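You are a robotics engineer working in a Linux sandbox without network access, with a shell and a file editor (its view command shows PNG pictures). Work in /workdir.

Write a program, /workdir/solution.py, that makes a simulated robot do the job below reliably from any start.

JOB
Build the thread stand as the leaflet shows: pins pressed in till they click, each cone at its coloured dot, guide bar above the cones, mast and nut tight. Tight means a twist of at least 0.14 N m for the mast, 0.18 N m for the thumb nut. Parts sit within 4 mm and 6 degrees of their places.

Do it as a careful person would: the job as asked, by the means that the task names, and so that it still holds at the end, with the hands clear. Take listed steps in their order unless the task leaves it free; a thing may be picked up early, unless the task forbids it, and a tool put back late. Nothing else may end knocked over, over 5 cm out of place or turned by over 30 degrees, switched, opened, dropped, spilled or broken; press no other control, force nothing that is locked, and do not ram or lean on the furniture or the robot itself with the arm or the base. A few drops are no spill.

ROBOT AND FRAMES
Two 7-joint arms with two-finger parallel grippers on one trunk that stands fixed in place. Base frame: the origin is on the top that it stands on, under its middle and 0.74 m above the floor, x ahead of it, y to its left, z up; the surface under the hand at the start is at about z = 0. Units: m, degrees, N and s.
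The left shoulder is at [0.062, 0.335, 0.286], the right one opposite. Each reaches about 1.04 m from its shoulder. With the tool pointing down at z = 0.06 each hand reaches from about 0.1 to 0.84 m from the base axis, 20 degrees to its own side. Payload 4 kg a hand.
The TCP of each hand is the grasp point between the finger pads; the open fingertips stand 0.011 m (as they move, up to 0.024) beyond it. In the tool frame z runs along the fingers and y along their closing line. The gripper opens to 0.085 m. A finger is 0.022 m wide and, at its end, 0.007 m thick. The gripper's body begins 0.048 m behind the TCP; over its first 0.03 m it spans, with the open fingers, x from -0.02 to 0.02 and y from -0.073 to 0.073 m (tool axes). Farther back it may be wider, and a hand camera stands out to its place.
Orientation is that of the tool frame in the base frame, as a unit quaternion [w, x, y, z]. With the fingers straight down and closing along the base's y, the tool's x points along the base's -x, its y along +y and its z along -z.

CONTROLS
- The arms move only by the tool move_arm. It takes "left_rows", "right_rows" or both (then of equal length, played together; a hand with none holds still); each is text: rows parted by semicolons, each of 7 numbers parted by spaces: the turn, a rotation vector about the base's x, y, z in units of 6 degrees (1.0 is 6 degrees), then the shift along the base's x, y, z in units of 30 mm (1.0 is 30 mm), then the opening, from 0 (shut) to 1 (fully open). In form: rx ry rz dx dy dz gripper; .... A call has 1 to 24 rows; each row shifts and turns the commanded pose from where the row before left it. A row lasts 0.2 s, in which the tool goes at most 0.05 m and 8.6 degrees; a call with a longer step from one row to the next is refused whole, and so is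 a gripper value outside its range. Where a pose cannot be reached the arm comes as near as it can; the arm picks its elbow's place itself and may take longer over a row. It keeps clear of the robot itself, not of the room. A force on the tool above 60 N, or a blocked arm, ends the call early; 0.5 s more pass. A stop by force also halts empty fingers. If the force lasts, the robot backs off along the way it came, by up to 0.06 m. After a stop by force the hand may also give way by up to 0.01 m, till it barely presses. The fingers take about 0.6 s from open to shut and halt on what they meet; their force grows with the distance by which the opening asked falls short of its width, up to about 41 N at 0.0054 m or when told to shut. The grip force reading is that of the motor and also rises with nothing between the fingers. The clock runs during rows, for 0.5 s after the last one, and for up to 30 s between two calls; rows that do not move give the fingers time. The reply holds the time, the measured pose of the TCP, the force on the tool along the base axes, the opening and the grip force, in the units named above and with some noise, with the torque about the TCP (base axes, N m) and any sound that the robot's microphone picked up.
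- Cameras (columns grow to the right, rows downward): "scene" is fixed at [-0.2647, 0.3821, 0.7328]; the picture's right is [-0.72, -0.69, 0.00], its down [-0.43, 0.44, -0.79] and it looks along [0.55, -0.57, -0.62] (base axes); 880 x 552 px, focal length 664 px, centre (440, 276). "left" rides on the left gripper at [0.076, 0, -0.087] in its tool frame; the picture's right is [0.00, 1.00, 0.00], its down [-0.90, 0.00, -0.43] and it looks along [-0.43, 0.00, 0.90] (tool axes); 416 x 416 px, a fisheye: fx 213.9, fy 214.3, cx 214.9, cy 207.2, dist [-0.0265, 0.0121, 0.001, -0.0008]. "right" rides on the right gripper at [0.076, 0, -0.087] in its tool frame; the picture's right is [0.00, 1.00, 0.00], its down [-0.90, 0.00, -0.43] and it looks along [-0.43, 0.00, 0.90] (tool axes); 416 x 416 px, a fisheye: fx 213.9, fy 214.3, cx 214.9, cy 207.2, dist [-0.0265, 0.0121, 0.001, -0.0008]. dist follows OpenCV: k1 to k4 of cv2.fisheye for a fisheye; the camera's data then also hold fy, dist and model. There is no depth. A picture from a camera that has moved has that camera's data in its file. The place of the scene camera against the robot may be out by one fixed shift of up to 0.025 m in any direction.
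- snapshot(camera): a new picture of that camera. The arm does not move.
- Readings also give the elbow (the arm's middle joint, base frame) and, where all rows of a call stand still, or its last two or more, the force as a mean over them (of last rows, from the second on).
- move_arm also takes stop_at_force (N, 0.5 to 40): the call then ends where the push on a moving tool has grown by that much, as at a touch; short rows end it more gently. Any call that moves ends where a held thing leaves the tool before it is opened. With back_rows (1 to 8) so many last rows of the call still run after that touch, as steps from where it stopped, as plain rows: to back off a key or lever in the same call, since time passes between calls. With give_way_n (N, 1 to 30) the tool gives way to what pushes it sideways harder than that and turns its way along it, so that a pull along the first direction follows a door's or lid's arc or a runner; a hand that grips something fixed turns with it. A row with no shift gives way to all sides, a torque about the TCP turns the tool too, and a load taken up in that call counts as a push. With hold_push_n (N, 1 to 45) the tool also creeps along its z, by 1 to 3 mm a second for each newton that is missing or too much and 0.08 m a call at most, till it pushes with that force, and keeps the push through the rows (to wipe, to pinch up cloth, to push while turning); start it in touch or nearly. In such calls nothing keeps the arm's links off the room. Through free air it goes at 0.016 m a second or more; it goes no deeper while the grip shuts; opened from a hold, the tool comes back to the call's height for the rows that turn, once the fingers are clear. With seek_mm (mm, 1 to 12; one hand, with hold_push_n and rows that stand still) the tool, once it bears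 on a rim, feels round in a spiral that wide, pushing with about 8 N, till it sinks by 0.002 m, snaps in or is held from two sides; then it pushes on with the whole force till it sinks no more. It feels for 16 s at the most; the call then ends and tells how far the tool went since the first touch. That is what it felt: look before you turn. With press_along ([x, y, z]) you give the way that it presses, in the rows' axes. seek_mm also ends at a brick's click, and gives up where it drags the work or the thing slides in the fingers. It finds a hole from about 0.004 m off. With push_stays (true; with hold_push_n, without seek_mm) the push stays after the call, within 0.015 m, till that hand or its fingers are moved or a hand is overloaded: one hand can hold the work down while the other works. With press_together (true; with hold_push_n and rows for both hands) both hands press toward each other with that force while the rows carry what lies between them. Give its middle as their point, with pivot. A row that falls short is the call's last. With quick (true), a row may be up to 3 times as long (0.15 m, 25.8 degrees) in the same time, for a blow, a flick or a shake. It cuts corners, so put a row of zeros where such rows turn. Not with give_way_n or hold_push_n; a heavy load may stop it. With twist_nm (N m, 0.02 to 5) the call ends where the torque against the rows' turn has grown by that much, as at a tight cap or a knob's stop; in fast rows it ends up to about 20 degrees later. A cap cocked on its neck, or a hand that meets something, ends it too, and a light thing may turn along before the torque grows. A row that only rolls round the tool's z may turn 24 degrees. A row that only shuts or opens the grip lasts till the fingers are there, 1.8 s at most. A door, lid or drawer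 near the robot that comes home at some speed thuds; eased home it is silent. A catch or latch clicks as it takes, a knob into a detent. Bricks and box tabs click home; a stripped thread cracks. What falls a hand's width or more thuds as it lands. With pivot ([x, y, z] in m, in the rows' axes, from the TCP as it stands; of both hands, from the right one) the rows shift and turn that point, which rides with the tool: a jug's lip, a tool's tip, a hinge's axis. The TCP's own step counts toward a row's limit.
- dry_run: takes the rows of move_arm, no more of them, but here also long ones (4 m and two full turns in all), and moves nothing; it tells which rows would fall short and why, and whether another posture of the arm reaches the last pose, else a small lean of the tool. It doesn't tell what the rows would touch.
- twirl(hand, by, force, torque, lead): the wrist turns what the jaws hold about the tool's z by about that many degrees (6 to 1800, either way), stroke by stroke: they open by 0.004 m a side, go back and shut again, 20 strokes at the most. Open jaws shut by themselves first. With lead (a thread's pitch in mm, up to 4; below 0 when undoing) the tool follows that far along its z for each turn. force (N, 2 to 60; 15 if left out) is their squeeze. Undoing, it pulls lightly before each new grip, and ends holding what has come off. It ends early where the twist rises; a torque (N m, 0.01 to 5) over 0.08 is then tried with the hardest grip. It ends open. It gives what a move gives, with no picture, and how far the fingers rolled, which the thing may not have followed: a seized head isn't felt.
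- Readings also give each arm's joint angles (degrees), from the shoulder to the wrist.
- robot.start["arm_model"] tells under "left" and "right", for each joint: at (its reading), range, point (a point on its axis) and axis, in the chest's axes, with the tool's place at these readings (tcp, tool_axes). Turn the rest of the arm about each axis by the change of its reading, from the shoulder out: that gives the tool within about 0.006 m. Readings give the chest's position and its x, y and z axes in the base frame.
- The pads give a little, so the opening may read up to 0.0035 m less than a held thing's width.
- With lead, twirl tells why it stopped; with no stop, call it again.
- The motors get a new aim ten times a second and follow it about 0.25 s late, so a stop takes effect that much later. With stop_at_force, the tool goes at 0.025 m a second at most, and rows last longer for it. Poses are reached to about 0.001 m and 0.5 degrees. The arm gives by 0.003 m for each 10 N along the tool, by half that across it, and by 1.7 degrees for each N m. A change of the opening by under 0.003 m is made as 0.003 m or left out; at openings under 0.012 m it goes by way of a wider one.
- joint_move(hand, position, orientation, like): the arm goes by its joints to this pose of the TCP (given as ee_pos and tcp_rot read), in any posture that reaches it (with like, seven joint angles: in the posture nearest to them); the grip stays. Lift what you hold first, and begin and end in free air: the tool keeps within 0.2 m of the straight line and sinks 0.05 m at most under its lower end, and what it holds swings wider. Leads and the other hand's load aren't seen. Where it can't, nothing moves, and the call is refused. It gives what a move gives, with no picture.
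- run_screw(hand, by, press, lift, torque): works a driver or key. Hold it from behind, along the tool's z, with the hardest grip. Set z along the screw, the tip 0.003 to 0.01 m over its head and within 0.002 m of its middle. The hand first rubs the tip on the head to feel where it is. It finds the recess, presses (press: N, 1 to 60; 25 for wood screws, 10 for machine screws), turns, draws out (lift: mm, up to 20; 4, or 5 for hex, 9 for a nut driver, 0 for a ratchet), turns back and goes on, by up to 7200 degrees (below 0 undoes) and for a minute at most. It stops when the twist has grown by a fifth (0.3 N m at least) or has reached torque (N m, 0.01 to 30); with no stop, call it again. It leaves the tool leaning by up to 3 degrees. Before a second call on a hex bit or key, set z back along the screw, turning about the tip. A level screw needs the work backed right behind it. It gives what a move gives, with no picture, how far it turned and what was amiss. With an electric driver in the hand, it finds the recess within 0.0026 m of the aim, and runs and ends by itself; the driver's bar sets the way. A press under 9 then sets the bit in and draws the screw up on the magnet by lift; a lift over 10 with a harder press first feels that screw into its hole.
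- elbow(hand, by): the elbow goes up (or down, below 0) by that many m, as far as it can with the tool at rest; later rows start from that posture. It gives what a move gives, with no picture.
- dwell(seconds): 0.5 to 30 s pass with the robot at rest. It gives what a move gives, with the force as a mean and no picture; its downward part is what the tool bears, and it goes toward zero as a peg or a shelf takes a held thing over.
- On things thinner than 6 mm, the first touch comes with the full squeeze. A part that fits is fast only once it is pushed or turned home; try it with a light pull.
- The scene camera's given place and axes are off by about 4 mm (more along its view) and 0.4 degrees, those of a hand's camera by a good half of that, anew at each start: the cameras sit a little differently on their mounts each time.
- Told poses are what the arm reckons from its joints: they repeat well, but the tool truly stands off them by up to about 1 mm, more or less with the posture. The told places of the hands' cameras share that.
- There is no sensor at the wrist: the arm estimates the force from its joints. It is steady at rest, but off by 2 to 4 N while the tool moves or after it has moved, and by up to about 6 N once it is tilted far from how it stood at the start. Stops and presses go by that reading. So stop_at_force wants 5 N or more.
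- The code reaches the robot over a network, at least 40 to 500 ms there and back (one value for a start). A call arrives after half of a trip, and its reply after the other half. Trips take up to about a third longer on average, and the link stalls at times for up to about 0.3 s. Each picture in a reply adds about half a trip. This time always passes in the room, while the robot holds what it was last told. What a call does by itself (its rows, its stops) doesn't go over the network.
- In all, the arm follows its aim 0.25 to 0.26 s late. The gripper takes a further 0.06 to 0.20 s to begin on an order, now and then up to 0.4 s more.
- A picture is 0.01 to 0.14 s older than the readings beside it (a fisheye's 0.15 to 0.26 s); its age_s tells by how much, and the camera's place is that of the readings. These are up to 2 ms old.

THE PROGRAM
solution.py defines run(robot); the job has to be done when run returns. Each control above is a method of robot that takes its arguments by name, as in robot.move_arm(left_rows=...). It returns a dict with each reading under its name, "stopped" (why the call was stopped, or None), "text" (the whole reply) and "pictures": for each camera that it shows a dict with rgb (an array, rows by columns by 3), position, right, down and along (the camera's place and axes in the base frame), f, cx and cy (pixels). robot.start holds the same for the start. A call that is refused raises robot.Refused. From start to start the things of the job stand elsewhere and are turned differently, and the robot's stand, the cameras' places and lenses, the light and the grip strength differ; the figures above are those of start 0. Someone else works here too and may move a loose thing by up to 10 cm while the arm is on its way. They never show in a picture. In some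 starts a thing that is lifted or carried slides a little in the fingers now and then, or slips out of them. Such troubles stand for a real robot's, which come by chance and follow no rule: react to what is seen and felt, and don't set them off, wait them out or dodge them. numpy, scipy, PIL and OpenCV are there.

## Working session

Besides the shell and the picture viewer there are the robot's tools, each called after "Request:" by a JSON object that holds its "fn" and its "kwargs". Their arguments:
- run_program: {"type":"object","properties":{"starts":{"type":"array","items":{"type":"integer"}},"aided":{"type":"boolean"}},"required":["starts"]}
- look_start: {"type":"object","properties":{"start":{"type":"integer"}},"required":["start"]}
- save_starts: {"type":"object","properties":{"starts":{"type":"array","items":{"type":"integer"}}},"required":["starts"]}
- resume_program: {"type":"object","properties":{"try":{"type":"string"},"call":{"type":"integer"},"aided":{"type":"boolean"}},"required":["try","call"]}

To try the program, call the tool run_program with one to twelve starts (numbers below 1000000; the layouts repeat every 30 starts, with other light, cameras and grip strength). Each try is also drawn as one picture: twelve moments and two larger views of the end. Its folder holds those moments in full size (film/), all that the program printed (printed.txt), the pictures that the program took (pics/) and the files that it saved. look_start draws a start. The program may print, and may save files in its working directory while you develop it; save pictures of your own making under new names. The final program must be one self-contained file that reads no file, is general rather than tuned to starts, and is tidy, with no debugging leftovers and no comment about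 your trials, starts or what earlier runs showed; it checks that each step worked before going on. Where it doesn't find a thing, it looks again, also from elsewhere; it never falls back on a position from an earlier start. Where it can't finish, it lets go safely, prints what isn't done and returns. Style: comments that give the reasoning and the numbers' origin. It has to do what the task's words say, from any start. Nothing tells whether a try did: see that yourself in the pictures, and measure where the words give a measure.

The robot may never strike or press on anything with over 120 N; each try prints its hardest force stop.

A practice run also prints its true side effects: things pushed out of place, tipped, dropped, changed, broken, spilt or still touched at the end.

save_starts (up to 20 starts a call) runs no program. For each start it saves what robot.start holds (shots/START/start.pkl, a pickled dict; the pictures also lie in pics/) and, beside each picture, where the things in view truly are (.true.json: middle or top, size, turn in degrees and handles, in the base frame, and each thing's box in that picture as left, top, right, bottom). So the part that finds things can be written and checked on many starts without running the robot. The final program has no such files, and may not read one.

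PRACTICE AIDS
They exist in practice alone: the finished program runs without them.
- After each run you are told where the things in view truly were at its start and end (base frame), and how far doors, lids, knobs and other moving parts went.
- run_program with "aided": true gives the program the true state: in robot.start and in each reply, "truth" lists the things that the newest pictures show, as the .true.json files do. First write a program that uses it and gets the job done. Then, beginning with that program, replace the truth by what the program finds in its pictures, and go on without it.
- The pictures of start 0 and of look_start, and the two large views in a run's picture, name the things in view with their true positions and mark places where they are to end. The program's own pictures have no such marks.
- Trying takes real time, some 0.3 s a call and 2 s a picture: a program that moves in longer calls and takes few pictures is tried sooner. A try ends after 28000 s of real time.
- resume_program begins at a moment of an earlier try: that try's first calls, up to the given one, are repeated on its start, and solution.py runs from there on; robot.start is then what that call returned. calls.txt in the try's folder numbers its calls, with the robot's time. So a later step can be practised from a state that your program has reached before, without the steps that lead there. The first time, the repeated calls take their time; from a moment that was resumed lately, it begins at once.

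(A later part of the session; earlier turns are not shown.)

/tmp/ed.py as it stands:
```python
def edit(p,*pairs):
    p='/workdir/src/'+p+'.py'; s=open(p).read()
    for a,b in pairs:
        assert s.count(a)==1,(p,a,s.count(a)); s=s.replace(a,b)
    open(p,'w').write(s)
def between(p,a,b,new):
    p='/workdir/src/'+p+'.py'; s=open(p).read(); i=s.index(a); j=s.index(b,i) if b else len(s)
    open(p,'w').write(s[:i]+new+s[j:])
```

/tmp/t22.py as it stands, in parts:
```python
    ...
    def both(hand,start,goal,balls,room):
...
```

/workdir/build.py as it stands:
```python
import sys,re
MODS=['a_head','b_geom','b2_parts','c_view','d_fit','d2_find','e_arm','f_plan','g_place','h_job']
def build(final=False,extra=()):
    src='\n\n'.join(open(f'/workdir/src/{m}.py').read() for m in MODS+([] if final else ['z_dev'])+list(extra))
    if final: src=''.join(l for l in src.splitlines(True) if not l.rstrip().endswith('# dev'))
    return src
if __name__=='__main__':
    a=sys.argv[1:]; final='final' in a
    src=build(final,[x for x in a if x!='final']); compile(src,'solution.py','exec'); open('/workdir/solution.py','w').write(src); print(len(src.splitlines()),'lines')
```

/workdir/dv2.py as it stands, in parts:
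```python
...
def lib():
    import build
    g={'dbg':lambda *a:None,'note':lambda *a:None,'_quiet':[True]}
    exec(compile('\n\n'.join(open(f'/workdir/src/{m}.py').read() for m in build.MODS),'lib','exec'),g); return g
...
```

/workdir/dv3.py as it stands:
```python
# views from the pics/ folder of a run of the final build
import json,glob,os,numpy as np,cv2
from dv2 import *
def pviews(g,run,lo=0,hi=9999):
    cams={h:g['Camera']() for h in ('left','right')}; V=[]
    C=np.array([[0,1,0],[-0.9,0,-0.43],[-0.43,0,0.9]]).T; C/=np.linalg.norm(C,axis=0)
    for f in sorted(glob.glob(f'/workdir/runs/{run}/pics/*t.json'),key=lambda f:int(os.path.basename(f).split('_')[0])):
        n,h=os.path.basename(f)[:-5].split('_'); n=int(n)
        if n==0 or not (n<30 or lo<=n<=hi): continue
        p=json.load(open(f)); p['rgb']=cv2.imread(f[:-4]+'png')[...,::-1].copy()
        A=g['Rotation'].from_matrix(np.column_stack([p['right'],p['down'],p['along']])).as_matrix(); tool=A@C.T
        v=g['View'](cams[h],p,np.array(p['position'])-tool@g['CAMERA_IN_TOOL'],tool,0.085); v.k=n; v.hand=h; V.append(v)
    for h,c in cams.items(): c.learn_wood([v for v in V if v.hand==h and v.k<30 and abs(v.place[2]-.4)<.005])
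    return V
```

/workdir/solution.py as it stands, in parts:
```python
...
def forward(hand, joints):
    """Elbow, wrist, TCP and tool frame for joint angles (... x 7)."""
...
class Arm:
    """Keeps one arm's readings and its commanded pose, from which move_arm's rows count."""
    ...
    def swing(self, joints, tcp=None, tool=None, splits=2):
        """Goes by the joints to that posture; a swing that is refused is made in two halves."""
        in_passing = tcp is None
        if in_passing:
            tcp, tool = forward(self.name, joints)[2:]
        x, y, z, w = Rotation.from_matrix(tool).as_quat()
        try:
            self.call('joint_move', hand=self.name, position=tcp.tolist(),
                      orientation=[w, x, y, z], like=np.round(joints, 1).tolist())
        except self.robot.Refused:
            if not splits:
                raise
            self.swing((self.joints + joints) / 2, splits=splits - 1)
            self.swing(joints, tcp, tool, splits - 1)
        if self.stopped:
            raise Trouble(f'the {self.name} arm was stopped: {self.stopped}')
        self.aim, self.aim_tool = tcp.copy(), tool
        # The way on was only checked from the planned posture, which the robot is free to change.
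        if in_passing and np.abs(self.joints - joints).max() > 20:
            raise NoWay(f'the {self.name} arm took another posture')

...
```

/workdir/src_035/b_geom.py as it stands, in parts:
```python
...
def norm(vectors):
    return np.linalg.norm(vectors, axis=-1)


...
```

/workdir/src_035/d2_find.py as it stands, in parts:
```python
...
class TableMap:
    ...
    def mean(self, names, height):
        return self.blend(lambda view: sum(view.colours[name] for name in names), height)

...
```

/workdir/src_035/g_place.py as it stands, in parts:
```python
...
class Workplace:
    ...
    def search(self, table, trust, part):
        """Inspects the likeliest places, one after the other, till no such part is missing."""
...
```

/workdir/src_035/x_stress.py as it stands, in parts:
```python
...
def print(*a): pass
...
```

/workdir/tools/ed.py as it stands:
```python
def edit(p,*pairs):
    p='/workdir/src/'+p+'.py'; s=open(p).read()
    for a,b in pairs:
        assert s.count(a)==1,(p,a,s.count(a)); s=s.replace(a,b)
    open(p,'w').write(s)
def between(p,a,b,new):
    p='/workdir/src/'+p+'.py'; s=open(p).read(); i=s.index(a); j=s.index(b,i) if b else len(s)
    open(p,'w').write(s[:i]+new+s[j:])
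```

```bash
cd /workdir && sed -n 1,300p src/h_job.py
```

```text
# ---------------------------------------------------------------- the job

# The share of its place that a part's paint has to fill: between what shows there with it and without.
# Much of a cone is hidden by its white top, and the bar's place has the black caps behind it.
LEAST_PAINT = {SEAT: 0.6, CONE: 0.2, CAP: 0.6, BAR: 0.72, NUT: 0.4}
LEAST_TORQUE = {MAST: 0.14, NUT: 0.18}      # N m, from the job
TORQUE = {MAST: 0.3, NUT: 0.24}             # the mast has to stay tight while the nut is worked
THREAD_LEAD = 1.0                           # mm, an M6 thread
MOST_SKEW = 4.5                             # of the bar: the job's 6 degrees, less the pictures' error
ATTEMPTS = 10
MOST_PECKS = 25
OFFSETS = table_grid((-0.0045, -0.0045), (0.0046, 0.0046), 0.00025)


def next_offset(touches):
    """Where to try next with a part that was caught at these places, counted from the first aim.

    The aim is good to about 1 mm, and a miss speaks against the 0.9 mm round it. Where there is a
    chamfer, it rises for 2.8 mm: the lower a touch, the nearer it was. Heights are felt to 0.6 mm.
    """
    touches = np.array(touches)
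    apart = norm((OFFSETS[..., None, :] - touches) * LEVEL)
    misfit = np.min([np.var(touches[:, 2] - slope * np.minimum(apart, 0.0028), -1) for slope in (0, 0.8)], 0)
    odds = (np.exp(len(touches) * (misfit.min() - misfit) / (2 * 0.0006 ** 2)) * 0.15 ** (apart < 0.0009).sum(-1)
            / (1 + (norm(OFFSETS) / 0.001) ** 2) ** 1.5)
    return OFFSETS.reshape(-1, 3)[cv2.GaussianBlur(odds, (0, 0), 2).argmax()]


def edgewise(part, width):
    """Whether fingers that have closed to this width hold the bar across its height."""
    return part.kind is BAR and -0.004 < width - BAR.height < 0.002


class Job(Workplace):
    """The handling of the parts, step by step."""

    def __init__(self, robot):
        super().__init__(robot)
        self.failures = (Trouble, robot.Refused, ValueError)      # the last: a fit that has no view to work on
        self.finished = set()         # the steps that are also pressed home or tight, and checked
        self.rolled = Counter()       # degrees that the mast and the nut have been turned

    # ------------------------------------------------------------ choosing what to pick, and how

    def plan_fetch(self, step, parts):
        """The part, the grip and the column that suit this step best; None if there are none."""
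        options = [(grip, part, hand) for part in parts for grip in fitting_grips(part) for hand in HANDS]
        least, plan, places = np.inf, None, {}
        for grip, part, hand in sorted(options, key=lambda option: option[0].cost):
            if grip.cost > least:
                break
            hold = (hand, *grip.held.foot.round(4))
            if hold not in places:
                places[hold] = place_columns(hand, step.part(self.base), grip.held, self.room(hand, placing=step))
            ends = np.array([place.joints for place in places[hold]])
            costs = np.array([place.cost for place in places[hold]])
            if grip.cost + costs.min(initial=np.inf) < least:
                for pick in pick_columns(hand, part, grip, self.room(hand, picking=part)):
                    cost = grip.cost + self.entry_cost(pick) + (costs + swing_cost(ends, pick.joints)).min()
                    if cost < least:
                        least, plan = cost, (part, grip, pick)
        if plan: dbg('plan', least, plan[2].hand, plan[2].cost, plan[0].foot, plan[1].lean, round(upright_lean(plan[1].held)))  # dev
        return plan

    def plan_relay(self, part):
        """A grip and two columns that take the part to an open spot, as near upright as can be; or None."""
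        rooms = {hand: self.room(hand, picking=part) for hand in HANDS}
        spots = self.open_spots(rooms['left'])
        options = []
        for (grip, lean, cost), hand in itertools.product(relay_grips(part), HANDS):
            picks = pick_columns(hand, part, grip, rooms[hand])
            if picks and spots:
                pick = min(picks, key=self.entry_cost)
                options.append((cost + self.entry_cost(pick), grip, pick, lean))
        costs = {}
        for cost, grip, pick, lean in sorted(options, key=lambda option: option[0]):
            if cost > min(costs.values(), default=np.inf) - 30:
                break
            for put in rest_columns(pick.hand, grip, lean, spots, rooms[pick.hand]):
                in_vain = lean == grip.lean and norm((put.top - pick.top)[:2]) < 0.06      # it would lie as before
                costs[grip, pick, put] = cost + put.cost + swing_cost(pick.joints, put.joints) + 300 * in_vain
        plans = sorted(costs, key=costs.get)
        if part.kind in STEEL and part.kind is self.step.kind:
            # It stays lying. Of some 40 of the easier ways to lay it, the one from which it is fetched best.
            laid = {}
            for grip, pick, put in plans[:len(plans) // 2 + 1:len(plans) // 80 + 1]:
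                load = grip.held.carried(put.top, put.tool)
                laid[part.resting(load.middle, part.tilt, load.yaw)] = grip, pick, put
            fetch = self.plan_fetch(self.step, laid)
            plans = [laid[fetch[0]]] if fetch else []
        if plans: plan = plans[0]; dbg('note relay', part.kind.name, round(costs[plan]), plan[1].hand, 'lean', plan[0].lean, round(np.degrees(np.arcsin(plan[2].tool[2, 0]))), 'upright', round(upright_lean(plan[0].held)), 'to', plan[2].top)  # dev
        return plans[0] if plans else None

    # ------------------------------------------------------------ picking up and setting down

    def sight(self, view, part):
        """The part where this close view shows it; its edges have to stand out from the wood's grain."""
        seen, score = fit_part(view, part, 0.008)
        dbg('hover', part.kind.name, score, (seen.foot - part.foot)[:2] * 1000, seen.yaw - part.yaw)  # dev
        # Steel mirrors the table and has faint edges. A retry has just had a survey, so less will do.
        if score > GRAIN * ((1 if part.kind in STEEL else 1.3) - 0.2 * bool(self.attempt)):
            return seen
        # A bar that has dropped onto its side or onto something has other edges: the fingers will tell.
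        if part.kind is BAR and self.attempt:
            return part
        self.doubts.append(part.foot)
        raise Trouble(f'the {part.kind.name} is no longer where it was', part)

    def take_hold(self, part, grip, column):
        """Looks closely at the part and grips it; returns the arm and the part as it was seen."""
        kind, tool, seen = part.kind, column.tool, part
        arm = self.enter(column, grip.opening)
        tcp = part.middle - tool @ grip.held.middle
        if not arm.can_go(tcp):
            raise Trouble(f'the {arm.name} arm does not reach the {kind.name}')
        hover = (headroom(grip.held, tool) + 0.016) * UP
        arm.go(tcp + hover, step=0.025)
        arm.robot.tag = 'hover ' + kind.name  # dev
        if part.fallen: arm.look()  # dev
        if not part.fallen:      # a fallen one has had its close look
            seen = self.sight(arm.look(), part)
            tool = turn('z', seen.yaw - part.yaw) @ tool
            arm.go(seen.middle - tool @ grip.held.middle + hover, tool)
        arm.reach_down(hover[2])
        arm.set_opening(0)
        dbg('width', kind.name, arm.width * 1000, grip.width * 1000)  # dev
        if abs(arm.width - grip.width) > grip.play and not edgewise(part, arm.width):
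            self.doubts.append(part.foot)
            raise Trouble(f'the fingers did not close on the {kind.name}', part)
        return arm, seen

    def lift(self, arm, part, grip, column):
        """Notes how the gripped part sits in the fingers, and lifts it."""
        # The pads centre the part between them and turn it parallel to them; the rest stays as it was.
        frame = turn('y', grip.lean - np.degrees(np.arcsin(arm.tool[2, 0]))) @ grip.held.frame
        middle = (part.middle - arm.tcp) @ arm.tool * [1, 0, 1]
        arm.held = Part(part.kind, middle - frame[:, 2] * part.kind.height / 2, frame, part.colour)
        arm.source = part, column
        arm.go(arm.aim + 0.03 * UP, step=0.008)
        arm.withdraw(step=0.02)

    def pick(self, part, grip, column):
        try:
            arm, seen = self.take_hold(part, grip, column)
        finally:
            # If this fails, the part's place counts as unknown, so that it gets a close look.
            self.loose.remove(part)
        if edgewise(part, arm.width):
            self.lay_flat(arm, seen, grip, column)
            raise Trouble('it lay on its narrow side and has been turned over')
        self.lift(arm, seen, grip, column)
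        return arm

    def let_go(self, arm, held):
        """Opens, slides off upward in the pads' plane, and rises with the fingers closed in to pass the mast."""
        arm.held = None
        arm.set_opening(arm.width + FINGER_ROOM if edgewise(held, arm.width)      # the lower finger is near the table
                        else max(arm.width, held.kind.width) + 2 * FINGER_ROOM)
        way = UP - arm.tool[:, 1] * arm.tool[2, 1]
        arm.go(arm.aim + (headroom(held, arm.tool) + PIN_SLIDE * (held.kind is PIN)) * way / way[2], step=0.01)
        arm.set_opening(max(held.kind.width, 0.014))
        arm.withdraw()

    def set_down(self, arm):
        """Lowers the held part till it, or a fingertip, touches, and lets go. It may hang lower than thought."""
        arm.feel_down(max(0.0, arm.load.span[0] - 0.012), step=0.005)
        arm.feel_down(min(0.022, arm.load.span[0] + 0.006))
        load = arm.load
        dbg('note down', load.span[0], round(load.tilt), arm.force)  # dev
        self.let_go(arm, arm.held)
        return load

    def put_back(self, arm):
        """Returns the held part to where it was taken from."""
        part, column = arm.source
        arm.withdraw(step=0.02)
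        self.enter(column)
        arm.go(arm.aim + (part.middle - arm.load.middle) * LEVEL)
        if part.kind in STEEL and not part.fallen:
            entry = BLOCK_TOP if part.kind is PIN else MAST_FOOT + MAST.entry - BASE_TOP
            self.lower(arm, part.foot, entry, entry, part.foot[2])
        self.set_down(arm)
        self.loose.append(part)

    def lay_flat(self, arm, bar, grip, column):
        """Takes the bar, which the fingers have found on its narrow side, by its upper third to an open spot.

        There it is set down rolled by 45 degrees: a section of 18 by 12 mm falls over from 34 on.
        """
        arm.set_opening(BAR.height + FINGER_ROOM)
        arm.go(arm.aim * LEVEL + (BAR.width * 2 / 3 - lowest_tip(BAR.height, arm.tool)) * UP)
        arm.set_opening(0)
        self.lift(arm, bar, grip, column)
        room = self.room(arm.name, picking=bar)
        spots = self.open_spots(room)
        self.enter_best([put for roll in (45, -45) for put in
                         rest_columns(arm.name, replace(grip, held=arm.held), grip.lean, spots, room, roll)])
        self.set_down(arm)

    def nudge(self, part):
        """Swings one end of a pin or the mast out from what it has rolled against, so that a finger fits in."""
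        shifts = {column: both for hand in HANDS if part.fallen and part.kind in STEEL
                  for column, both in nudge_columns(hand, part, self.room(hand, picking=part)).items()}
        if not shifts:
            raise Trouble(f'no hand gets at the {part.kind.name}')
        column = min(shifts, key=self.entry_cost)
        approach, stroke = shifts[column]
        dbg('note nudge', part.middle, round(part.yaw), column.hand, column.cost, column.top, stroke)  # dev
        arm = self.enter(column, 0)
        arm.go(arm.aim * LEVEL + (fingertip(0) + 0.042) * UP, step=0.025)
        arm.reach_down(0.04)
        self.loose.remove(part)
        start = arm.aim
        for shift in (approach, stroke):
            arm.glide(arm.aim + shift, step=0.003, stop_at_force=8)
        arm.go(start + approach, step=0.01)
        arm.withdraw()
        self.inspect(part.carried(stroke))

    def relay(self, wanted):
        """Takes a part that has fallen or is hemmed in to an open spot, and stands it up if it can.

        Where no hand gets at it, a neighbour is taken away instead; failing that, it is nudged free.
        """
        gaps = {part: clearance(wanted.middle[None], np.zeros(1), part.solids())
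                for part in self.loose if part.fallen or part.kind not in STEEL}
        for part in sorted(gaps, key=gaps.get):
            plan = gaps[part] < 0.08 and self.plan_relay(part)
            if plan:
                break
        else:
            self.nudge(wanted)
            return
        grip, pick, put = plan
        arm = self.pick(part, grip, pick)
        self.enter(put)
        load = self.set_down(arm)
        standing = part.resting(load.middle, 0, load.yaw)
        if part.fallen:
            self.inspect(standing)
        else:
            self.loose.append(standing)

    # ------------------------------------------------------------ setting a part on

    def touch_down(self, arm, spot, floor):
        """Takes the held part level to above the spot and lowers it till it touches; its foot's height."""
        for _ in range(3):
            error = (spot - arm.load.foot) * LEVEL
            if norm(error) < 0.0003:
                break
            arm.go(arm.aim + error, step=0.02)
        arm.feel_down(arm.load.foot[2] - floor)
        dbg('touch', arm.held.kind.name, (arm.load.foot - spot) * 1000, arm.force, arm.heard)  # dev
        return arm.load.foot[2]

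    def lower(self, arm, spot, entry, catch, rest):
        """Feels the held part onto its pin or stud, or into its hole. True where it has come to bear.

        Its foot meets these at the height entry, can be caught as low as catch, and bears at rest.
        """
        sink, floor = catch - rest, rest - 0.008
        # A part that bears lower has gone beside its way in; but the bar may have lain with one end on a mat.
        lowest = rest - (0.007 if arm.held.kind is BAR else 0.003)
        # A part that has slid down in the fingers touches early, and could be taken for a caught one.
        # Where the two heights are close, a touch well beside the way in tells them apart.
        unsure = sink < 0.0105
        lift = (0.004 + sink * unsure) * UP
        touches = []

        def back_off():
            touches.append(np.append((arm.load.foot - spot)[:2], min(arm.load.foot[2], catch + 0.001)))
            arm.go(arm.aim + lift, step=0.008)
        arm.heard = False
        if arm.feel_down(arm.load.foot[2] - entry - 0.005, step=0.004):
            dbg('early', arm.load.foot[2])  # dev
            arm.go(arm.aim + lift, step=0.008)
        for _ in range(MOST_PECKS):
            height = self.touch_down(arm, spot + next_offset(touches) if touches else spot, floor)
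            if arm.heard or height < rest + 0.6 * sink:
                return height > lowest or arm.heard
            back_off()
            if unsure:
                unsure = False
                slide = self.touch_down(arm, spot + 0.0065 * arm.tool[:, 1], floor) - catch
                dbg('slide', slide * 1000)  # dev
                back_off()
                if slide > 0.002:
                    arm.held.foot -= slide * arm.tool[2]
                    touches.clear()
        return False

    def correct_hold(self, arm, view):
        """Makes up for a mast that has slid or tipped in the fingers, which hold it 0.14 m from its foot.

        The picture is good to 2 mm and 2 degrees; what is not clearly more is left to the touch.
        """
        slide, tip = fit_mast_hold(view, arm.held)
        arm.held = arm.held.carried(-max(0.0, slide - 0.002) * arm.held.frame[:, 2])
        if abs(tip) > 3:
```

```bash
cd /workdir && sed -n 300,570p src/h_job.py
```

```text
        if abs(tip) > 3:
            arm.held = arm.held.carried(0, turn('y', tip))
            arm.go(arm.aim, arm.aim_tool @ turn('y', -tip))

    def set_on(self, arm, step):
        """Takes the held part to its place on the base and lowers it till it bears."""
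        kind, target = step.kind, step.part(self.base)
        self.enter_best(place_columns(arm.name, target, arm.held, self.room(arm.name, placing=step)))
        if not arm.can_go(arm.aim + target.foot - arm.load.foot):
            raise Trouble(f'the {arm.name} arm does not reach the place of the {step}')
        # Seen from the posture that does the work, the base's place takes up the arm's own error.
        arm.robot.tag = 'high ' + kind.name  # dev
        high, in_the_way = arm.look(), arm.load.solids()
        self.track_base([high], solids=in_the_way)
        arm.go(arm.aim + self.base.at(step.along, 0, kind.entry + LOOK_HEIGHT) - arm.load.foot, step=0.02)
        arm.robot.tag = 'over ' + kind.name  # dev
        low = arm.look()
        self.track_base([low, high], solids=in_the_way + arm.load.solids())
        if kind is MAST and arm.width > MAST.width - 0.005:      # by its knob; a fallen one is held by its shaft
            self.correct_hold(arm, low)
        spot = self.base.at(step.along)
        arm.go(arm.aim + (spot - arm.load.foot) * LEVEL)
        # A seat can also be caught on its socket's rim.
        if not self.lower(arm, spot, kind.entry, PIN.entry if kind is SEAT else kind.entry, kind.rest):
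            raise Trouble('it does not go on')

    def is_on(self, step, views=()):
        """Whether the part's paint shows at its place, in these views or else from round about."""
        part = step.part(self.base, step.kind.rest)
        skews = range(-18, 19, 2) if part.kind is BAR else [0]      # the bar is free to turn on its stud
        poses = [part.posed(part.middle, 0, part.yaw + skew) for skew in skews]

        def shown(views):
            dbg('shown', part.kind.name, [round(float(painted_share(view, part)), 2) for view in views])  # dev
            return bool(views) and any(np.median([painted_share(view, pose) for view in views]) > LEAST_PAINT[part.kind]
                                       for pose in poses)
        return shown(views) or shown(self.look_closely(part))

    def bring(self, step):
        """Fetches a part for this step and sets it on."""
        for _ in range(5):      # a cap that is hemmed in and upside down takes three relays or more
            parts = [part for part in self.loose if (part.kind, part.colour) == (step.kind, step.colour)]
            if not parts:
                raise Trouble(f'no loose {step.kind.name} is in view')
            # One that has fallen onto the base would be in the way of the others.
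            parts = [part for part in parts if self.base.solids()[0].distance(part.middle * LEVEL) < 0.01] or parts
            plan = self.plan_fetch(step, parts)
            if plan:
                break
            self.relay(parts[self.attempt % len(parts)])
        else:
            raise Trouble(f'no arm can take the {step.kind.name} to its place')
        arm = self.pick(*plan)
        self.set_on(arm, step)
        # From here on the part belongs to the stand, and is not taken back whatever happens.
        held, arm.held = arm.held, None
        self.done.append(step)
        if step.kind is PIN:
            arm.press(PIN.rest - PIN.home + PIN_SLIDE)
            dbg('click', arm.heard)  # dev
            if arm.heard:
                self.finished.add(step)
        self.let_go(arm, held)
        arm.robot.tag = 'done ' + step.kind.name  # dev
        # The steel parts hardly show; they are checked by the click and the twist.
        if step.kind not in STEEL and not self.is_on(step, [arm.look()]):
            self.done.remove(step)
            raise Trouble('it is not on its place', step.part(self.base))

    # ------------------------------------------------------------ making parts fast

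    def press_home(self, step):
        """Presses a pin that did not click in the fingers with their shut tips, which also feel its height."""
        tcp = step.part(self.base, PIN.rest).at(UP * (PIN.height + fingertip(0)))
        arm = self.enter_best([column for hand in HANDS for column in columns(
            hand, np.tile(tcp, (len(YAWS), 1)), tool_frame(YAWS), (0.03, 0.11), hand_balls(0),
            self.room(hand, placing=step))], 0)
        arm.go(tcp + 0.02 * UP, step=0.02)
        arm.robot.tag = 'press'  # dev
        self.track_base([arm.look()])
        arm.go(self.base.at(step.along, 0, arm.aim[2]))
        arm.heard = False
        there = arm.feel_down(0.03)
        if there:
            arm.press(0.007)
        height = PIN.rest + arm.tcp[2] - tcp[2]
        dbg('note pressed', there, height, arm.heard, arm.force)  # dev
        arm.withdraw()
        if not there:
            self.done.remove(step)
            raise Trouble('it is not in its socket')
        if not arm.heard and height > PIN.home + 0.002:
            raise Trouble('it does not click home')

    def enter_twirl(self, step):
        """Brings a hand above the mast or the nut, with room for as long a stroke as can be."""
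        target = step.part(self.base)
        grip = next(standing_grips(target, (0,)))
        for stroke in (720, 130, 70):
            found = [column for hand in HANDS for column in
                     twirl_columns(hand, target, grip, stroke, self.room(hand, placing=step))]
            if found:
                break
        dbg('twirl', stroke, len(found))  # dev
        return self.enter_best(found, grip.opening), grip, stroke

    def twirl(self, arm, grip, by):
        """Grips the mast or the nut, turns it clockwise and comes up again; returns why it stopped, if it did."""
        kind, tool = grip.held.kind, arm.aim_tool
        rise = headroom(grip.held, tool) + 0.004
        height = max(kind.home, kind.rest - self.rolled[kind] / 360 * THREAD_LEAD / 1000) + rise
        arm.go(self.base.at(0, 0, height) - tool @ grip.held.foot)
        arm.robot.tag = 'twirl ' + kind.name  # dev
        self.track_base([arm.look()])
        arm.go(self.base.at(0, 0, height) - tool @ grip.held.foot)
        start, posture = arm.aim, arm.joints
        arm.reach_down(rise)
        arm.call('twirl', hand=arm.name, by=by, force=15, torque=TORQUE[kind], lead=THREAD_LEAD)
        arm.aim_here()
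        stopped, arm.opening = arm.stopped, arm.width
        dbg('twirled', arm.width, arm.text[-300:].replace('\n', ' / '))  # dev
        # The fingers end 4 mm a side wider than what they held.
        if arm.width < kind.width - 0.004:
            self.done.remove(Step(kind))
            self.rolled[kind] = 0
            raise Trouble('it is not on its stud')
        rolled = re.search(r'fingers rolled: -?([\d.]+)', arm.text)
        self.rolled[kind] += float(rolled[1]) if rolled else by
        arm.set_opening(grip.opening)
        arm.go(start)
        if not stopped:
            arm.swing(posture, start, tool)
        return stopped

    def tighten(self, step):
        """Twirls the mast or the nut till the twist has reached its torque."""
        kind = step.kind
        arm, grip, stroke = self.enter_twirl(step)
        expected = 360 * (kind.rest - kind.home) * 1000 / THREAD_LEAD
        for _ in range(int(1.5 * expected / stroke) + 1):
            stopped = self.twirl(arm, grip, stroke)
            if stopped:
                break
        dbg('rolled', kind.name, self.rolled[kind], stopped)  # dev
        arm.withdraw()
        told = re.search(r'at about ([\d.]+) N m', stopped)
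        twist = TORQUE[kind] if 'rose to the torque' in stopped else float(told[1]) if told else 0
        if twist < 1.2 * LEAST_TORQUE[kind]:
            raise Trouble('it does not get tight')
        # An early stop may be the hand meeting something: it has to come again in another posture.
        if self.rolled[kind] < 0.6 * expected and self.attempt < 2:
            raise Trouble('it stopped turning too early')

    def skewed_bar(self):
        """The bar as it lies, if it is turned too far out of line with the cones; else None."""
        bar = Step(BAR).part(self.base)
        views = self.look_closely(bar)
        if not views:
            raise Trouble('no camera gets a view of the bar')
        self.track_base(views)
        bar = Step(BAR).part(self.base)
        _, skew, _ = fit_level(views, lambda view: part_edges(view, bar), bar.middle, 0.0015, 20,
                               Step(NUT).part(self.base).solids())
        dbg('note skew', skew)  # dev
        return Part(BAR, bar.foot, turn('z', skew) @ bar.frame) if abs(skew) > MOST_SKEW else None

    def straighten(self, bar):
        """Turns the bar back above the cones. Held 60 mm out, it takes some 5 N under a tight nut."""
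        options = [(grip, column) for grip in standing_grips(bar, (0,)) if 0.05 < abs(grip.held.foot[0]) < 0.07
                   for hand in HANDS for column in pick_columns(hand, bar, grip, self.room(hand, placing=Step(BAR)))]
        if not options:
            raise Trouble('no hand gets at the bar')
        grip, column = min(options, key=lambda option: option[0].cost + self.entry_cost(option[1]))
        arm, seen = self.take_hold(bar, grip, column)
        back = turn('z', wrap(self.base.yaw - seen.yaw, 180))
        arm.go(seen.foot + back @ (arm.aim - seen.foot), back @ arm.aim_tool, step=0.003)
        self.let_go(arm, grip.held)

    def align_bar(self):
        for _ in range(4):
            bar = self.skewed_bar()
            if bar is None:
                return
            # Under the tight nut the mast turns with the bar, and anticlockwise it would come loose.
            if Step(NUT) in self.done and wrap(bar.yaw - self.base.yaw, 180) < 0:
                break
            self.straighten(bar)
        raise Trouble('the bar is not above the cones')

    # ------------------------------------------------------------ the whole job

    def carry_out(self, step):
        if step not in self.done:
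            self.bring(step)
        if step.kind is PIN and step not in self.finished:
            self.press_home(step)
        if step.kind in TORQUE:
            self.tighten(step)
        if step.kind in (BAR, NUT):
            self.align_bar()
        self.finished.add(step)

    def clear_hands(self):
        """Puts back what is held, lets go of anything else, and comes up."""
        for arm in self.arms.values():
            if arm.held:
                self.put_back(arm)
            elif arm.opening < arm.width - 0.002:
                arm.set_opening(arm.width + 2 * FINGER_ROOM)
            arm.withdraw()

    def recover(self, step, lost):
        """Takes stock anew, unless the part that was just lost has fallen onto its place."""
        above = lost and lost.kind is step.kind and norm((lost.foot - self.base.at(step.along))[:2]) < 0.004
        # Upright steel hardly shows: it counts as there, till the fingers have felt for it.
        if above and step not in self.done and (step.kind in STEEL or self.is_on(step)):
            self.done.append(step)
            return
        self.resurvey()
        if (step not in self.done and step.kind not in STEEL and self.missing()[step.kind, step.colour]
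                and self.is_on(step)):
            self.done.append(step)

    def persist(self, step=None):
        """Carries out a step, or with none gets the bearings; after a failure it looks and tries again."""
        self.step, self.lost, lost = step, None, None
        for self.attempt in range(ATTEMPTS):
            try:
                if self.attempt:
                    self.clear_hands()
                if step is None:
                    return self.get_bearings()
                if self.attempt:
                    self.recover(step, lost)
                return self.carry_out(step)
            except self.failures as failure:
                dbg('TROUBLE', failure)  # dev
                lost = getattr(failure, 'lost', None)
                self.lost = lost or self.lost
                print(f'{step or "survey"}: {failure}')
                for arm in self.arms.values(): arm.robot.tag = 'trouble'; arm.parked or dev_snap(arm)  # dev
        raise Trouble(f'the {step or "survey"} failed {ATTEMPTS} times')

    def stand_down(self):
        """Leaves the hands empty and parked, as far as that can be done."""
        with suppress(*self.failures):
            self.clear_hands()
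        for arm in self.arms.values():
            with suppress(*self.failures):
                if arm.held:
                    self.set_down(arm)
                arm.withdraw()
                self.park(arm)

    def build(self):
        try:
            self.persist()
            for step in self.steps:
                dbg('=====', str(step))  # dev
                self.persist(step)
            print('The thread stand is built.')
        except Trouble as trouble:
            left = ', '.join(str(step) for step in self.steps if step not in self.finished)
            print(f'Stopped: {trouble}. Not done: {left or "all steps"}.')
        self.stand_down()


def run(robot):
    robot = Recorder(robot); job = Job(robot); _ctx.append(lambda: dev_ctx(job)); return job.build()  # dev
    Job(robot).build()
```

```bash
cd /workdir && timeout 550 python3 /tmp/s1.py; grep -n "#28[0-6] " runs/037_start120/log.txt | cut -c1-420
```

```text
47 [[0.245, -0.135, 0.015]]
48 [[0.245, -0.135, 0.015]]
0.27610435741048595 0.0
[[0.14, 0.2, 0.11], [0.24, 0.15, 0.15], [0.32, 0.08, 0.18], [0.38, -0.0, 0.21], [0.41, -0.09, 0.23], [0.43, -0.18, 0.26], [0.42, -0.26, 0.27], [0.39, -0.33, 0.29], [0.35, -0.39, 0.3], [0.3, -0.43, 0.31], [0.25, -0.45, 0.31], [0.2, -0.46, 0.32], [0.16, -0.46, 0.31]]
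8800 97
0 0.05 n 5855 refused 44 low end 2139 extra s [0.5 0.8 1.  1.4]
0.05 0.1 n 1536 refused 23 low end 153 extra s [0.3 0.8 1.  1.3]
0.1 0.15 n 826 refused 13 low end 347 extra s [0.3 0.8 1.  2.3]
0.15 0.2 n 398 refused 4 low end 240 extra s [0.3 0.6 1.  2.8]
0.2 0.25 n 142 refused 6 low end 87 extra s [0.3 0.7 0.9 1.8]
0.25 0.3 n 23 refused 3 low end 13 extra s [0.4 0.9 1.2 2.2]
0.3 1 n 20 refused 4 low end 1 extra s [0.6 1.4 2.9 5.4]
sink>0.05 10 4 sink>0.03 27
037_start117 [257.0, 0.27, 0.0, 144.4, 8.9, 0.11, 0.27, 1.0]
037_start117 [298.0, 0.21, 0.0, 120.8, 7.1, 0.11, 0.22, 1.0]
037_start117 [301.0, 0.21, 0.0, 75.6, 6.1, 0.11, 0.22, 3.0]
037_start117 [326.0, 0.21, 0.01, 102.7, 6.2, 0.24, 0.21, 1.0]
037_start117 [328.0, 0.21, 0.0, 81.7, 4.6, 0.11, 0.21, 1.0]
037_start117 [331.0, 0.2, 0.0, 81.4, 6.4, 0.11, 0.21, 3.0]
037_start117 [358.0, 0.22, 0.0, 72.8, 4.5, 0.24, 0.22, 1.0]
037_start117 [400.0, 0.26, 0.0, 217.7, 11.9, 0.15, 0.26, 1.0]
037_start117 [433.0, 0.28, 0.0, 142.3, 8.5, 0.11, 0.28, 1.0]
037_start120 [283.0, 0.28, 0.0, 158.7, 11.8, 0.11, 0.31, 4.0]
037_start120 [312.0, 0.21, 0.0, 75.5, 4.1, 0.11, 0.21, 1.0]
037_start120 [319.0, 0.27, 0.0, 242.3, 21.0, 0.11, 0.29, 3.0]
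037_start120 [372.0, 0.26, 0.0, 155.0, 8.6, 0.11, 0.26, 1.0]
037_start120 [421.0, 0.21, 0.0, 168.7, 9.3, 0.11, 0.21, 1.0]
360:  #281 snap p047 right close nut real=1133
364:  #282 snap p048 right trouble real=1138
365:  #283 joint_move {hand: right, position: [0.1582, -0.4563, 0.313], orientation: [0.0, 0.7934, -0.6088, 0.0], like: [-81.5, -22.4, -17.0, 121.2, -6.5, 80.4, -8.2]} | t=725.6 p=[0.158, -0.4562, 0.3128] F=[3.6, -0.7, 2.1] w=0.0853 g=0.1 J=[-77.5, -21.7, -14.4, 120.9, -5.4, 80.2, -9.8] stop=None []
366:  #285 snap p049 right survey real=1148
367:  #286 joint_move {hand: right, position: [0.3321, -0.4417, 0.313], orientation: [0.0, 0.9659, -0.2588, 0.0], like: [-22.3, -1.2, -0.0, 106.7, -0.0, 74.5, -7.7]} | t=730.2 p=[0.332, -0.4417, 0.3134] F=[0.2, 0.0, -0.7] w=0.0853 g=0.0 J=[-24.8, -1.2, -2.4, 106.6, 0.2, 74.5, -7.5] stop=None []
```

```bash
cd /workdir && cat > /tmp/s2.py <<'E'
import sys; sys.path.insert(0,'/workdir')
from dv3 import *
g=lib(); norm=g['norm']
R=[]
for f in sorted(glob.glob('runs/03[0-9]_*/log.txt')):
    J={}
    for l in open(f):
        m=re.match(r'\s+#(\d+) (\w+) \{(?:hand: )?(left|right).*\| t=(\S+) .* J=\[([^\]]*)\]',l)
        if not m: continue
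        j=np.array(m[5].split(','),float); h=m[3]
        if m[2]=='joint_move' and h in J:
            like=np.array(re.search(r'like.?: \[([^\]]*)\]',l)[1].split(','),float)
            p=g['forward'](h,np.linspace(J[h],like,9))[2]
            R.append((np.abs(like-j).max(),abs(like[1]),abs(like[5]),like[3],norm(p-np.linspace(p[0],p[-1],9)).max(),min(p[0,2],p[-1,2])-p[:,2].min(),abs(like[1]+J[h][1])/2,abs(like[5]+J[h][5])/2))
        J[h]=j
A=np.array(R); print(len(A))
print('diff',np.percentile(A[:,0],[50,90,99,99.9]).round(1),(A[:,0]>20).sum())
for lo,hi in ((0,2),(2,5),(5,10),(10,20),(20,200)):
    m=(A[:,1]>=lo)&(A[:,1]<hi); print('j2',lo,hi,m.sum(),np.percentile(A[m,0],[50,90,99,100]).round(1),(A[m,0]>20).sum())
for lo,hi in ((0,5),(5,10),(10,20),(20,200)):
    m=(A[:,2]>=lo)&(A[:,2]<hi)
    if m.any(): print('j6',lo,hi,m.sum(),np.percentile(A[m,0],[50,90,99,100]).round(1),(A[m,0]>20).sum())
print(A[A[:,0]>20].round(2))
for t in (.08,.1,.12,.15,.17): print(t,((A[:,4]>t)|(A[:,5]>.03)).mean().round(3), 'mid j6<8',(((A[:,4]>t)|(A[:,5]>.03))&(A[:,7]<8)).sum())
E
timeout 500 python3 /tmp/s2.py
```

```text
3187
diff [ 1.6  4.8 15.3 69.3] 22
j2 0 2 149 [ 6.  16.9 27.5 33.6] 10
j2 2 5 225 [ 3.7  8.4 13.3 15.3] 0
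j2 5 10 373 [2.3 4.8 6.9 8.5] 0
j2 10 20 1141 [ 1.5  3.8  7.9 13.1] 0
j2 20 200 1299 [  1.3   3.3   9.4 204.1] 12
j6 0 5 4 [2.9 5.8 6.6 6.7] 0
j6 5 10 6 [1.2 2.5 2.7 2.7] 0
j6 10 20 5 [2.9 3.2 3.3 3.3] 0
j6 20 200 3172 [  1.6   4.8  15.4 204.1] 22
[[2.470e+01 5.000e-01 7.450e+01 1.050e+02 2.000e-02 0.000e+00 0.000e+00
  7.455e+01]
 [2.060e+01 1.000e+00 7.450e+01 1.046e+02 1.000e-02 0.000e+00 2.000e-01
  7.445e+01]
 [7.560e+01 5.810e+01 4.990e+01 8.430e+01 5.000e-02 0.000e+00 4.890e+01
  5.235e+01]
 [3.790e+01 3.590e+01 8.130e+01 7.030e+01 4.000e-02 0.000e+00 2.295e+01
  8.070e+01]
 [2.190e+01 4.000e-01 7.450e+01 1.051e+02 1.000e-02 0.000e+00 7.000e-01
  7.445e+01]
 [2.910e+01 5.000e-01 7.450e+01 1.050e+02 3.000e-02 0.000e+00 2.500e-01
  7.460e+01]
 [5.270e+01 6.130e+01 1.090e+02 6.750e+01 1.200e-01 0.000e+00 3.730e+01
  9.275e+01]
 [4.150e+01 2.630e+01 6.230e+01 1.370e+02 2.200e-01 0.000e+00 3.055e+01
  8.820e+01]
 [2.360e+01 4.300e+01 3.800e+01 6.850e+01 3.700e-01 0.000e+00 3.425e+01
  1.180e+01]
 [1.540e+02 4.920e+01 9.030e+01 8.170e+01 5.000e-02 0.000e+00 3.680e+01
  8.450e+01]
 [7.310e+01 5.160e+01 7.700e+01 6.260e+01 2.300e-01 0.000e+00 3.070e+01
  8.275e+01]
 [3.610e+01 3.880e+01 3.500e+01 4.740e+01 1.400e-01 0.000e+00 2.795e+01
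  5.650e+01]
 [2.041e+02 5.260e+01 8.810e+01 8.740e+01 1.700e-01 0.000e+00 4.050e+01
  8.450e+01]
 [2.140e+01 7.000e-01 7.450e+01 1.048e+02 1.000e-02 0.000e+00 4.500e-01
  7.460e+01]
 [2.580e+01 1.100e+00 7.450e+01 1.066e+02 2.000e-02 1.000e-02 6.050e+00
  7.540e+01]
 [5.270e+01 6.310e+01 1.090e+02 6.410e+01 7.000e-02 0.000e+00 4.690e+01
  9.880e+01]
 [4.930e+01 7.610e+01 6.330e+01 1.044e+02 2.000e-02 0.000e+00 6.405e+01
  5.630e+01]
 [4.630e+01 7.390e+01 7.310e+01 9.720e+01 2.000e-02 0.000e+00 6.080e+01
  7.100e+01]
 [3.360e+01 1.300e+00 5.910e+01 1.358e+02 2.000e-02 0.000e+00 2.000e-01
  6.980e+01]
 [2.330e+01 1.000e+00 7.450e+01 1.046e+02 2.000e-02 0.000e+00 1.000e-01
  7.450e+01]
 [2.290e+01 5.000e-01 7.450e+01 1.050e+02 2.000e-02 0.000e+00 1.000e+00
  7.455e+01]
 [2.360e+01 5.000e-01 7.450e+01 1.050e+02 2.000e-02 0.000e+00 1.000e-01
  7.445e+01]]
0.08 0.296 mid j6<8 1
0.1 0.195 mid j6<8 1
0.12 0.146 mid j6<8 1
0.15 0.082 mid j6<8 1
0.17 0.06 mid j6<8 1
```

```bash
cd /workdir && cat > /tmp/e1.py <<'E'
import sys; sys.path.insert(0,'/tmp')
from ed import *
edit('e_arm',
('''        """Goes by the joints to that posture; a swing that is refused is made in two halves."""
        in_passing = tcp is None
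''','''        """Goes by the joints to that posture; a swing that is wide, or is refused, is made in two halves."""
        # The robot keeps the tool within 0.2 m of the straight line and 0.05 m under its lower end.
        # It would cut a wider arc short, off the way that was checked: stay within 60 % of both.
        arc = forward(self.name, np.linspace(self.joints, joints))[2]
        chord = np.linspace(arc[0], arc[-1])
        if norm(arc - chord).max() > 0.12 or arc[:, 2].min() < chord[:, 2].min() - 0.03:
            self.swing((self.joints + joints) / 2, splits=splits)
            self.swing(joints, tcp, tool, splits)
            return
        in_passing = tcp is None
'''))
E
python3 /tmp/e1.py && python3 build.py final && grep -nE "# dev|dbg|truth|open\(|pickle|\.tag" solution.py; awk 'length>120' solution.py | wc -l; python3 -m pyflakes solution.py 2>/dev/null; cp -r src src_038; cp solution.py tools/solution_038.py; diff tools/solution_033.py solution.py
```

```text
2444 lines
0
298c298
< NUT = Kind('nut', paint=('yellow',), body=((0.0135, 0, 0.016),),
---
> NUT = Kind('nut', paint=('yellow',), body=((0.008, 0, 0.005), (0.0135, 0.005, 0.016)),
300c300
<            entry=0.188, rest=0.184, home=0.178, falls=(90,), holds=(0.008,))
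---
>            entry=0.188, rest=0.184, home=0.178, falls=(90, 180), holds=(0.006,))
301a302
> MAST_RIMS = ((0.009, 0.013), (0.0125, 0.1215), *MAST.rims)      # its foot and knob, as seen in the hand
703a705,724
> def fit_mast_hold(view, mast):
>     """How far the mast, given in the tool's frame, has slid down between the pads, and how far it has tipped."""
>     rims = moved_edges(np.concatenate([circle_edges(radius, height * UP) for radius, height in MAST_RIMS]),
>                        mast.foot, mast.frame)
> 
>     def fit_near(slide):
>         down = -mast.frame[:, 2]
>         edges = moved_edges(rims, view.tcp + view.tool @ down * slide, view.tool)
>         solids = mast.carried(slide * down).carried(view.tcp, view.tool).solids()
>         scorer = edge_scorer(view, edges, hidden_by(view, edges, solids))
> 
>         def score(trials):
>             points = rims[:, :, 0] + (slide + trials[:, 0, None, None, None]) * down
>             return scorer(view.tcp + points @ turn('y', -trials[:, 1])[:, None] @ view.tool.T)
>         (more, tip), best = climb(score, [0.003, 8], [0.0006, 0.4])
>         return best, slide + more, tip
>     # What the fingers hide changes as it slides, so the knob's length is searched in stages.
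>     return max(map(fit_near, (0, 0.006, 0.012, 0.018)))[1:]
> 
> 
1265c1286,1294
<         """Goes by the joints to that posture; a swing that is refused is made in two halves."""
---
>         """Goes by the joints to that posture; a swing that is wide, or is refused, is made in two halves."""
>         # The robot keeps the tool within 0.2 m of the straight line and 0.05 m under its lower end.
>         # It would cut a wider arc short, off the way that was checked: stay within 60 % of both.
>         arc = forward(self.name, np.linspace(self.joints, joints))[2]
>         chord = np.linspace(arc[0], arc[-1])
>         if norm(arc - chord).max() > 0.12 or arc[:, 2].min() < chord[:, 2].min() - 0.03:
>             self.swing((self.joints + joints) / 2, splits=splits)
>             self.swing(joints, tcp, tool, splits)
>             return
1375c1404,1407
<         for depth in {deep, min(deep, 0.004 + FINGER_HALF_WIDTH * abs(np.sin(np.radians(lean))))}:
---
>         corner = FINGER_HALF_WIDTH * abs(np.sin(np.radians(lean)))
>         if pose.tilt > 170 and deep < corner:      # the pads would end short of its middle, and squeeze it out
>             continue
>         for depth in {deep, min(deep, 0.004 + corner)}:
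1948,1949c1980,1982
<             costs.update({(grip, pick, put): cost + put.cost + swing_cost(pick.joints, put.joints)
<                           for put in rest_columns(pick.hand, grip, lean, spots, rooms[pick.hand])})
---
>             for put in rest_columns(pick.hand, grip, lean, spots, rooms[pick.hand]):
>                 in_vain = lean == grip.lean and norm((put.top - pick.top)[:2]) < 0.06      # it would lie as before
>                 costs[grip, pick, put] = cost + put.cost + swing_cost(pick.joints, put.joints) + 300 * in_vain
2150a2184,2194
>     def correct_hold(self, arm, view):
>         """Makes up for a mast that has slid or tipped in the fingers, which hold it 0.14 m from its foot.
> 
>         The picture is good to 2 mm and 2 degrees; what is not clearly more is left to the touch.
>         """
>         slide, tip = fit_mast_hold(view, arm.held)
>         arm.held = arm.held.carried(-max(0.0, slide - 0.002) * arm.held.frame[:, 2])
>         if abs(tip) > 3:
>             arm.held = arm.held.carried(0, turn('y', tip))
>             arm.go(arm.aim, arm.aim_tool @ turn('y', -tip))
> 
2161c2205,2208
<         self.track_base([arm.look(), high], solids=in_the_way + arm.load.solids())
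---
>         low = arm.look()
>         self.track_base([low, high], solids=in_the_way + arm.load.solids())
>         if kind is MAST and arm.width > MAST.width - 0.005:      # by its knob; a fallen one is held by its shaft
>             self.correct_hold(arm, low)
```

```bash
cd /workdir && cat src/x_resume.py | head -40; ls runs/037_start120; sed -n 278,288p runs/037_start120/calls.txt | cut -c1-200; cp tools/solution_038.py solution.py; cat >> solution.py <<'E'


def run(robot):
    arm = Arm(robot, 'right')
    print(arm.tcp, arm.joints)
    call = arm.call
    def told(control, **k):
        call(control, **k); print(control, k, arm.tcp, arm.joints, arm.force, arm.text[:60])
    arm.call = told
    tool = Rotation.from_quat([0.7934, -0.6088, 0.0, 0.0]).as_matrix()
    arm.swing(np.array([-81.5, -22.4, -17.0, 121.2, -6.5, 80.4, -8.2]), np.array([0.1582, -0.4563, 0.313]), tool)
E
```

```text
import json, glob, os
def old_views(run, cams, hi):
    C = np.array([[0, 1, 0], [-0.9, 0, -0.43], [-0.43, 0, 0.9]]).T; C /= np.linalg.norm(C, axis=0); V = []
    for f in sorted(glob.glob(f'/workdir/runs/{run}/pics/*t.json'), key=lambda f: int(os.path.basename(f).split('_')[0])):
        n, h = os.path.basename(f)[:-5].split('_'); n = int(n)
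        if n == 0 or n > hi: continue
        p = json.load(open(f)); p['rgb'] = cv2.imread(f[:-4] + 'png')[..., ::-1].copy()
        tool = Rotation.from_matrix(np.column_stack([p['right'], p['down'], p['along']])).as_matrix() @ C.T
        v = View(cams[h], p, np.array(p['position']) - tool @ CAMERA_IN_TOOL, tool, 0.085 if abs(p['position'][2] - 0.4) < 0.005 else 0.0); v.k = n; v.hand = h; V.append(v)
    return V
def restore(job, run):
    V = old_views(run, {h: a.camera for h, a in job.arms.items()}, 125); _quiet[0] = True
    S = list(itertools.takewhile(lambda v: v.width, V))
    for h, a in job.arms.items(): a.camera.learn_wood([v for v in S if v.hand == h])
    job.base = find_base(S); close = []
    for h in HANDS:
        st = [[v for v in V if v.hand == h and abs(v.tcp[2] - z) < 0.004][:4] for z in (0.27, 0.14)]; close += st[0] + st[1]
        job.base = calibrate(job.arms[h].camera, st + [[v] for v in S if v.hand == h], job.base)
    colours = dict(zip(SOCKETS, read_dots(close, job.base)))
    job.steps = [Step(MAST), *(Step(kind, along, colours[along] if kind is CONE else '') for kind in (PIN, SEAT, CONE, CAP) for along in sorted(SOCKETS, key=abs)), Step(BAR), Step(NUT)]
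    job.take_stock(S); job.surveys = 1; _quiet[0] = False
def run(robot):
    name, n, more, lost = json.load(open('/workdir/resume.json'))
    robot = Recorder(robot); job = Job(robot); _ctx.append(lambda: dev_ctx(job))
    restore(job, name); job.done = job.steps[:n]; job.finished = set(job.done)
    if more == 'skew':
        globals()['MOST_SKEW'] = 2; job.loose = []; job.step = Step(NUT); job.align_bar(); return job.stand_down()
    orig = job.carry_out; step0 = job.steps[n]
    def first(step):
        job.carry_out = orig; raise Trouble('resumed', Part(step0.kind, np.array(lost), colour=step0.colour))
    job.carry_out = first; globals()['ATTEMPTS'] = 2
    try:
        for step in job.steps[n:n + more]: dbg('=====', str(step)); job.persist(step)
    except Trouble as t: print(t)
    job.stand_down()
calls.txt
film
film.png
log.txt
notes.pkl
p000.pkl
p001.pkl
p002.pkl
p003.pkl
p004.pkl
p005.pkl
p006.pkl
p007.pkl
p008.pkl
p009.pkl
p010.pkl
p011.pkl
p012.pkl
p013.pkl
p014.pkl
p015.pkl
p016.pkl
p017.pkl
p018.pkl
p019.pkl
p020.pkl
p021.pkl
p022.pkl
p023.pkl
p024.pkl
p025.pkl
p026.pkl
p027.pkl
p028.pkl
p029.pkl
p030.pkl
p031.pkl
p032.pkl
p033.pkl
p034.pkl
p035.pkl
p036.pkl
p037.pkl
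p038.pkl
p039.pkl
p040.pkl
p041.pkl
p042.pkl
p043.pkl
p044.pkl
p045.pkl
p046.pkl
p047.pkl
p048.pkl
p049.pkl
p050.pkl
p051.pkl
p052.pkl
p053.pkl
p054.pkl
p055.pkl
p056.pkl
p057.pkl
p058.pkl
p059.pkl
p060.pkl
p061.pkl
p062.pkl
p063.pkl
p064.pkl
p065.pkl
p066.pkl
p067.pkl
p068.pkl
p069.pkl
p070.pkl
p071.pkl
p072.pkl
p073.pkl
p074.pkl
p075.pkl
p076.pkl
p077.pkl
p078.pkl
p079.pkl
p080.pkl
p081.pkl
p082.pkl
p083.pkl
p084.pkl
p085.pkl
p086.pkl
p087.pkl
p088.pkl
p089.pkl
p090.pkl
p091.pkl
p092.pkl
p093.pkl
p094.pkl
p095.pkl
p096.pkl
p097.pkl
p098.pkl
p099.pkl
p100.pkl
p101.pkl
p102.pkl
p103.pkl
p104.pkl
p105.pkl
p106.pkl
p107.pkl
p108.pkl
p109.pkl
p110.pkl
p111.pkl
p112.pkl
p113.pkl
p114.pkl
p115.pkl
p116.pkl
p117.pkl
p118.pkl
p119.pkl
p120.pkl
p121.pkl
p122.pkl
p123.pkl
pics
printed.txt
solution.py
278 713.8 s joint_move
279 714.9 s dwell
280 715.0 s snapshot
281 717.7 s snapshot
282 725.6 s joint_move
283 726.7 s dwell
284 726.8 s snapshot
285 730.2 s joint_move
286 731.3 s dwell
287 731.5 s snapshot
288 734.1 s joint_move
```

Request:
{"fn": "resume_program", "kwargs": {"try": "037_start120", "call": 281}}

```text
start 120: the program ran to its end; ended at 727 s after 2 calls; force stops 0; side effects: none; picture: runs/038_start120/film.png
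truly, at the start (base frame, m): thread stand base middle [0.245, -0.135, 0.015], turned -90.0 degrees; cone seat middle [0.364, 0.034, 0.007], turned 3.0 degrees; thread cone middle [0.368, -0.571, 0.031], turned 122.0 degrees; spool cap middle [0.162, -0.007, 0.008], turned -55.0 degrees; cone seat middle [0.362, 0.188, 0.007], turned 100.0 degrees; thread cone middle [0.186, -0.42, 0.031], turned -45.0 degrees; spool cap middle [0.072, -0.099, 0.008], turned 70.0 degrees; cone seat middle [0.253, 0.136, 0.007], turned -102.0 degrees; thread cone middle [0.371, -0.415, 0.031], turned -117.0 degrees; spool cap middle [0.429, 0.19, 0.008], turned -54.0 degrees; cone seat middle [0.14, 0.082, 0.007], turned -57.0 degrees; thread cone middle [0.279, -0.483, 0.031], turned -69.0 degrees; spool cap middle [0.121, -0.186, 0.008], turned 146.0 degrees; guide bar middle [0.328, -0.205, 0.006], turned -91.0 degrees; mast middle [0.409, -0.285, 0.098], turned 164.0 degrees; spool pin middle [0.413, -0.036, 0.053], turned -178.0 degrees
truly, at the end (base frame, m): thread stand base middle [0.245, -0.135, 0.015], turned -90.0 degrees; cone seat middle [0.364, 0.034, 0.007], turned 3.0 degrees; thread cone middle [0.368, -0.571, 0.031], turned 122.0 degrees; spool cap middle [0.162, -0.007, 0.008], turned -55.0 degrees; cone seat middle [0.362, 0.188, 0.007], turned 100.0 degrees; thread cone middle [0.186, -0.42, 0.031], turned -45.0 degrees; spool cap middle [0.072, -0.099, 0.008], turned 70.0 degrees; cone seat middle [0.253, 0.136, 0.007], turned -102.0 degrees; thread cone middle [0.371, -0.415, 0.031], turned -117.0 degrees; spool cap middle [0.429, 0.19, 0.008], turned -54.0 degrees; cone seat middle [0.14, 0.082, 0.007], turned -57.0 degrees; thread cone middle [0.279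, -0.483, 0.031], turned -69.0 degrees; spool cap middle [0.121, -0.186, 0.008], turned 146.0 degrees; guide bar middle [0.245, -0.136, 0.172], turned -90.0 degrees; mast middle [0.245, -0.135, 0.102], turned -119.0 degrees; spool pin middle [0.413, -0.036, 0.053], turned -178.0 degrees
[0.1383 0.1979 0.1118] [ 80.6  41.2  -1.4  84.    1.1  54.8 124.3]
joint_move {'hand': 'right', 'position': [0.41627775718950655, -0.26201604588918254, 0.27512002771678595], 'orientation': [np.float64(-0.02983746809781184), np.float64(0.8397932333890316), np.float64(0.54176716076278), np.float64(0.018584783306343278)], 'like': [-0.5, 9.4, -9.2, 102.6, -2.7, 67.6, 58.0]} [ 0.4164 -0.2625  0.275 ] [  0.2   9.6  -7.9 102.4  -3.2  67.6  58.6] [ 1.   2.  -0.8] clock: 722.6
left_ee_pos: [0.463, 0.3298, 0.7451]
left_tcp_r
joint_move {'hand': 'right', 'position': [0.1582, -0.4563, 0.313], 'orientation': [np.float64(0.0), np.float64(0.7933520036556244), np.float64(-0.6087631709422034), np.float64(0.0)], 'like': [-81.5, -22.4, -17.0, 121.2, -6.5, 80.4, -8.2]} [ 0.158  -0.4563  0.3127] [-78.3 -21.7 -14.7 120.9  -5.6  80.1  -9.6] [1.5 1.5 1.8] clock: 726.8
left_ee_pos: [0.4629, 0.3298, 0.7452]
left_tcp_
```

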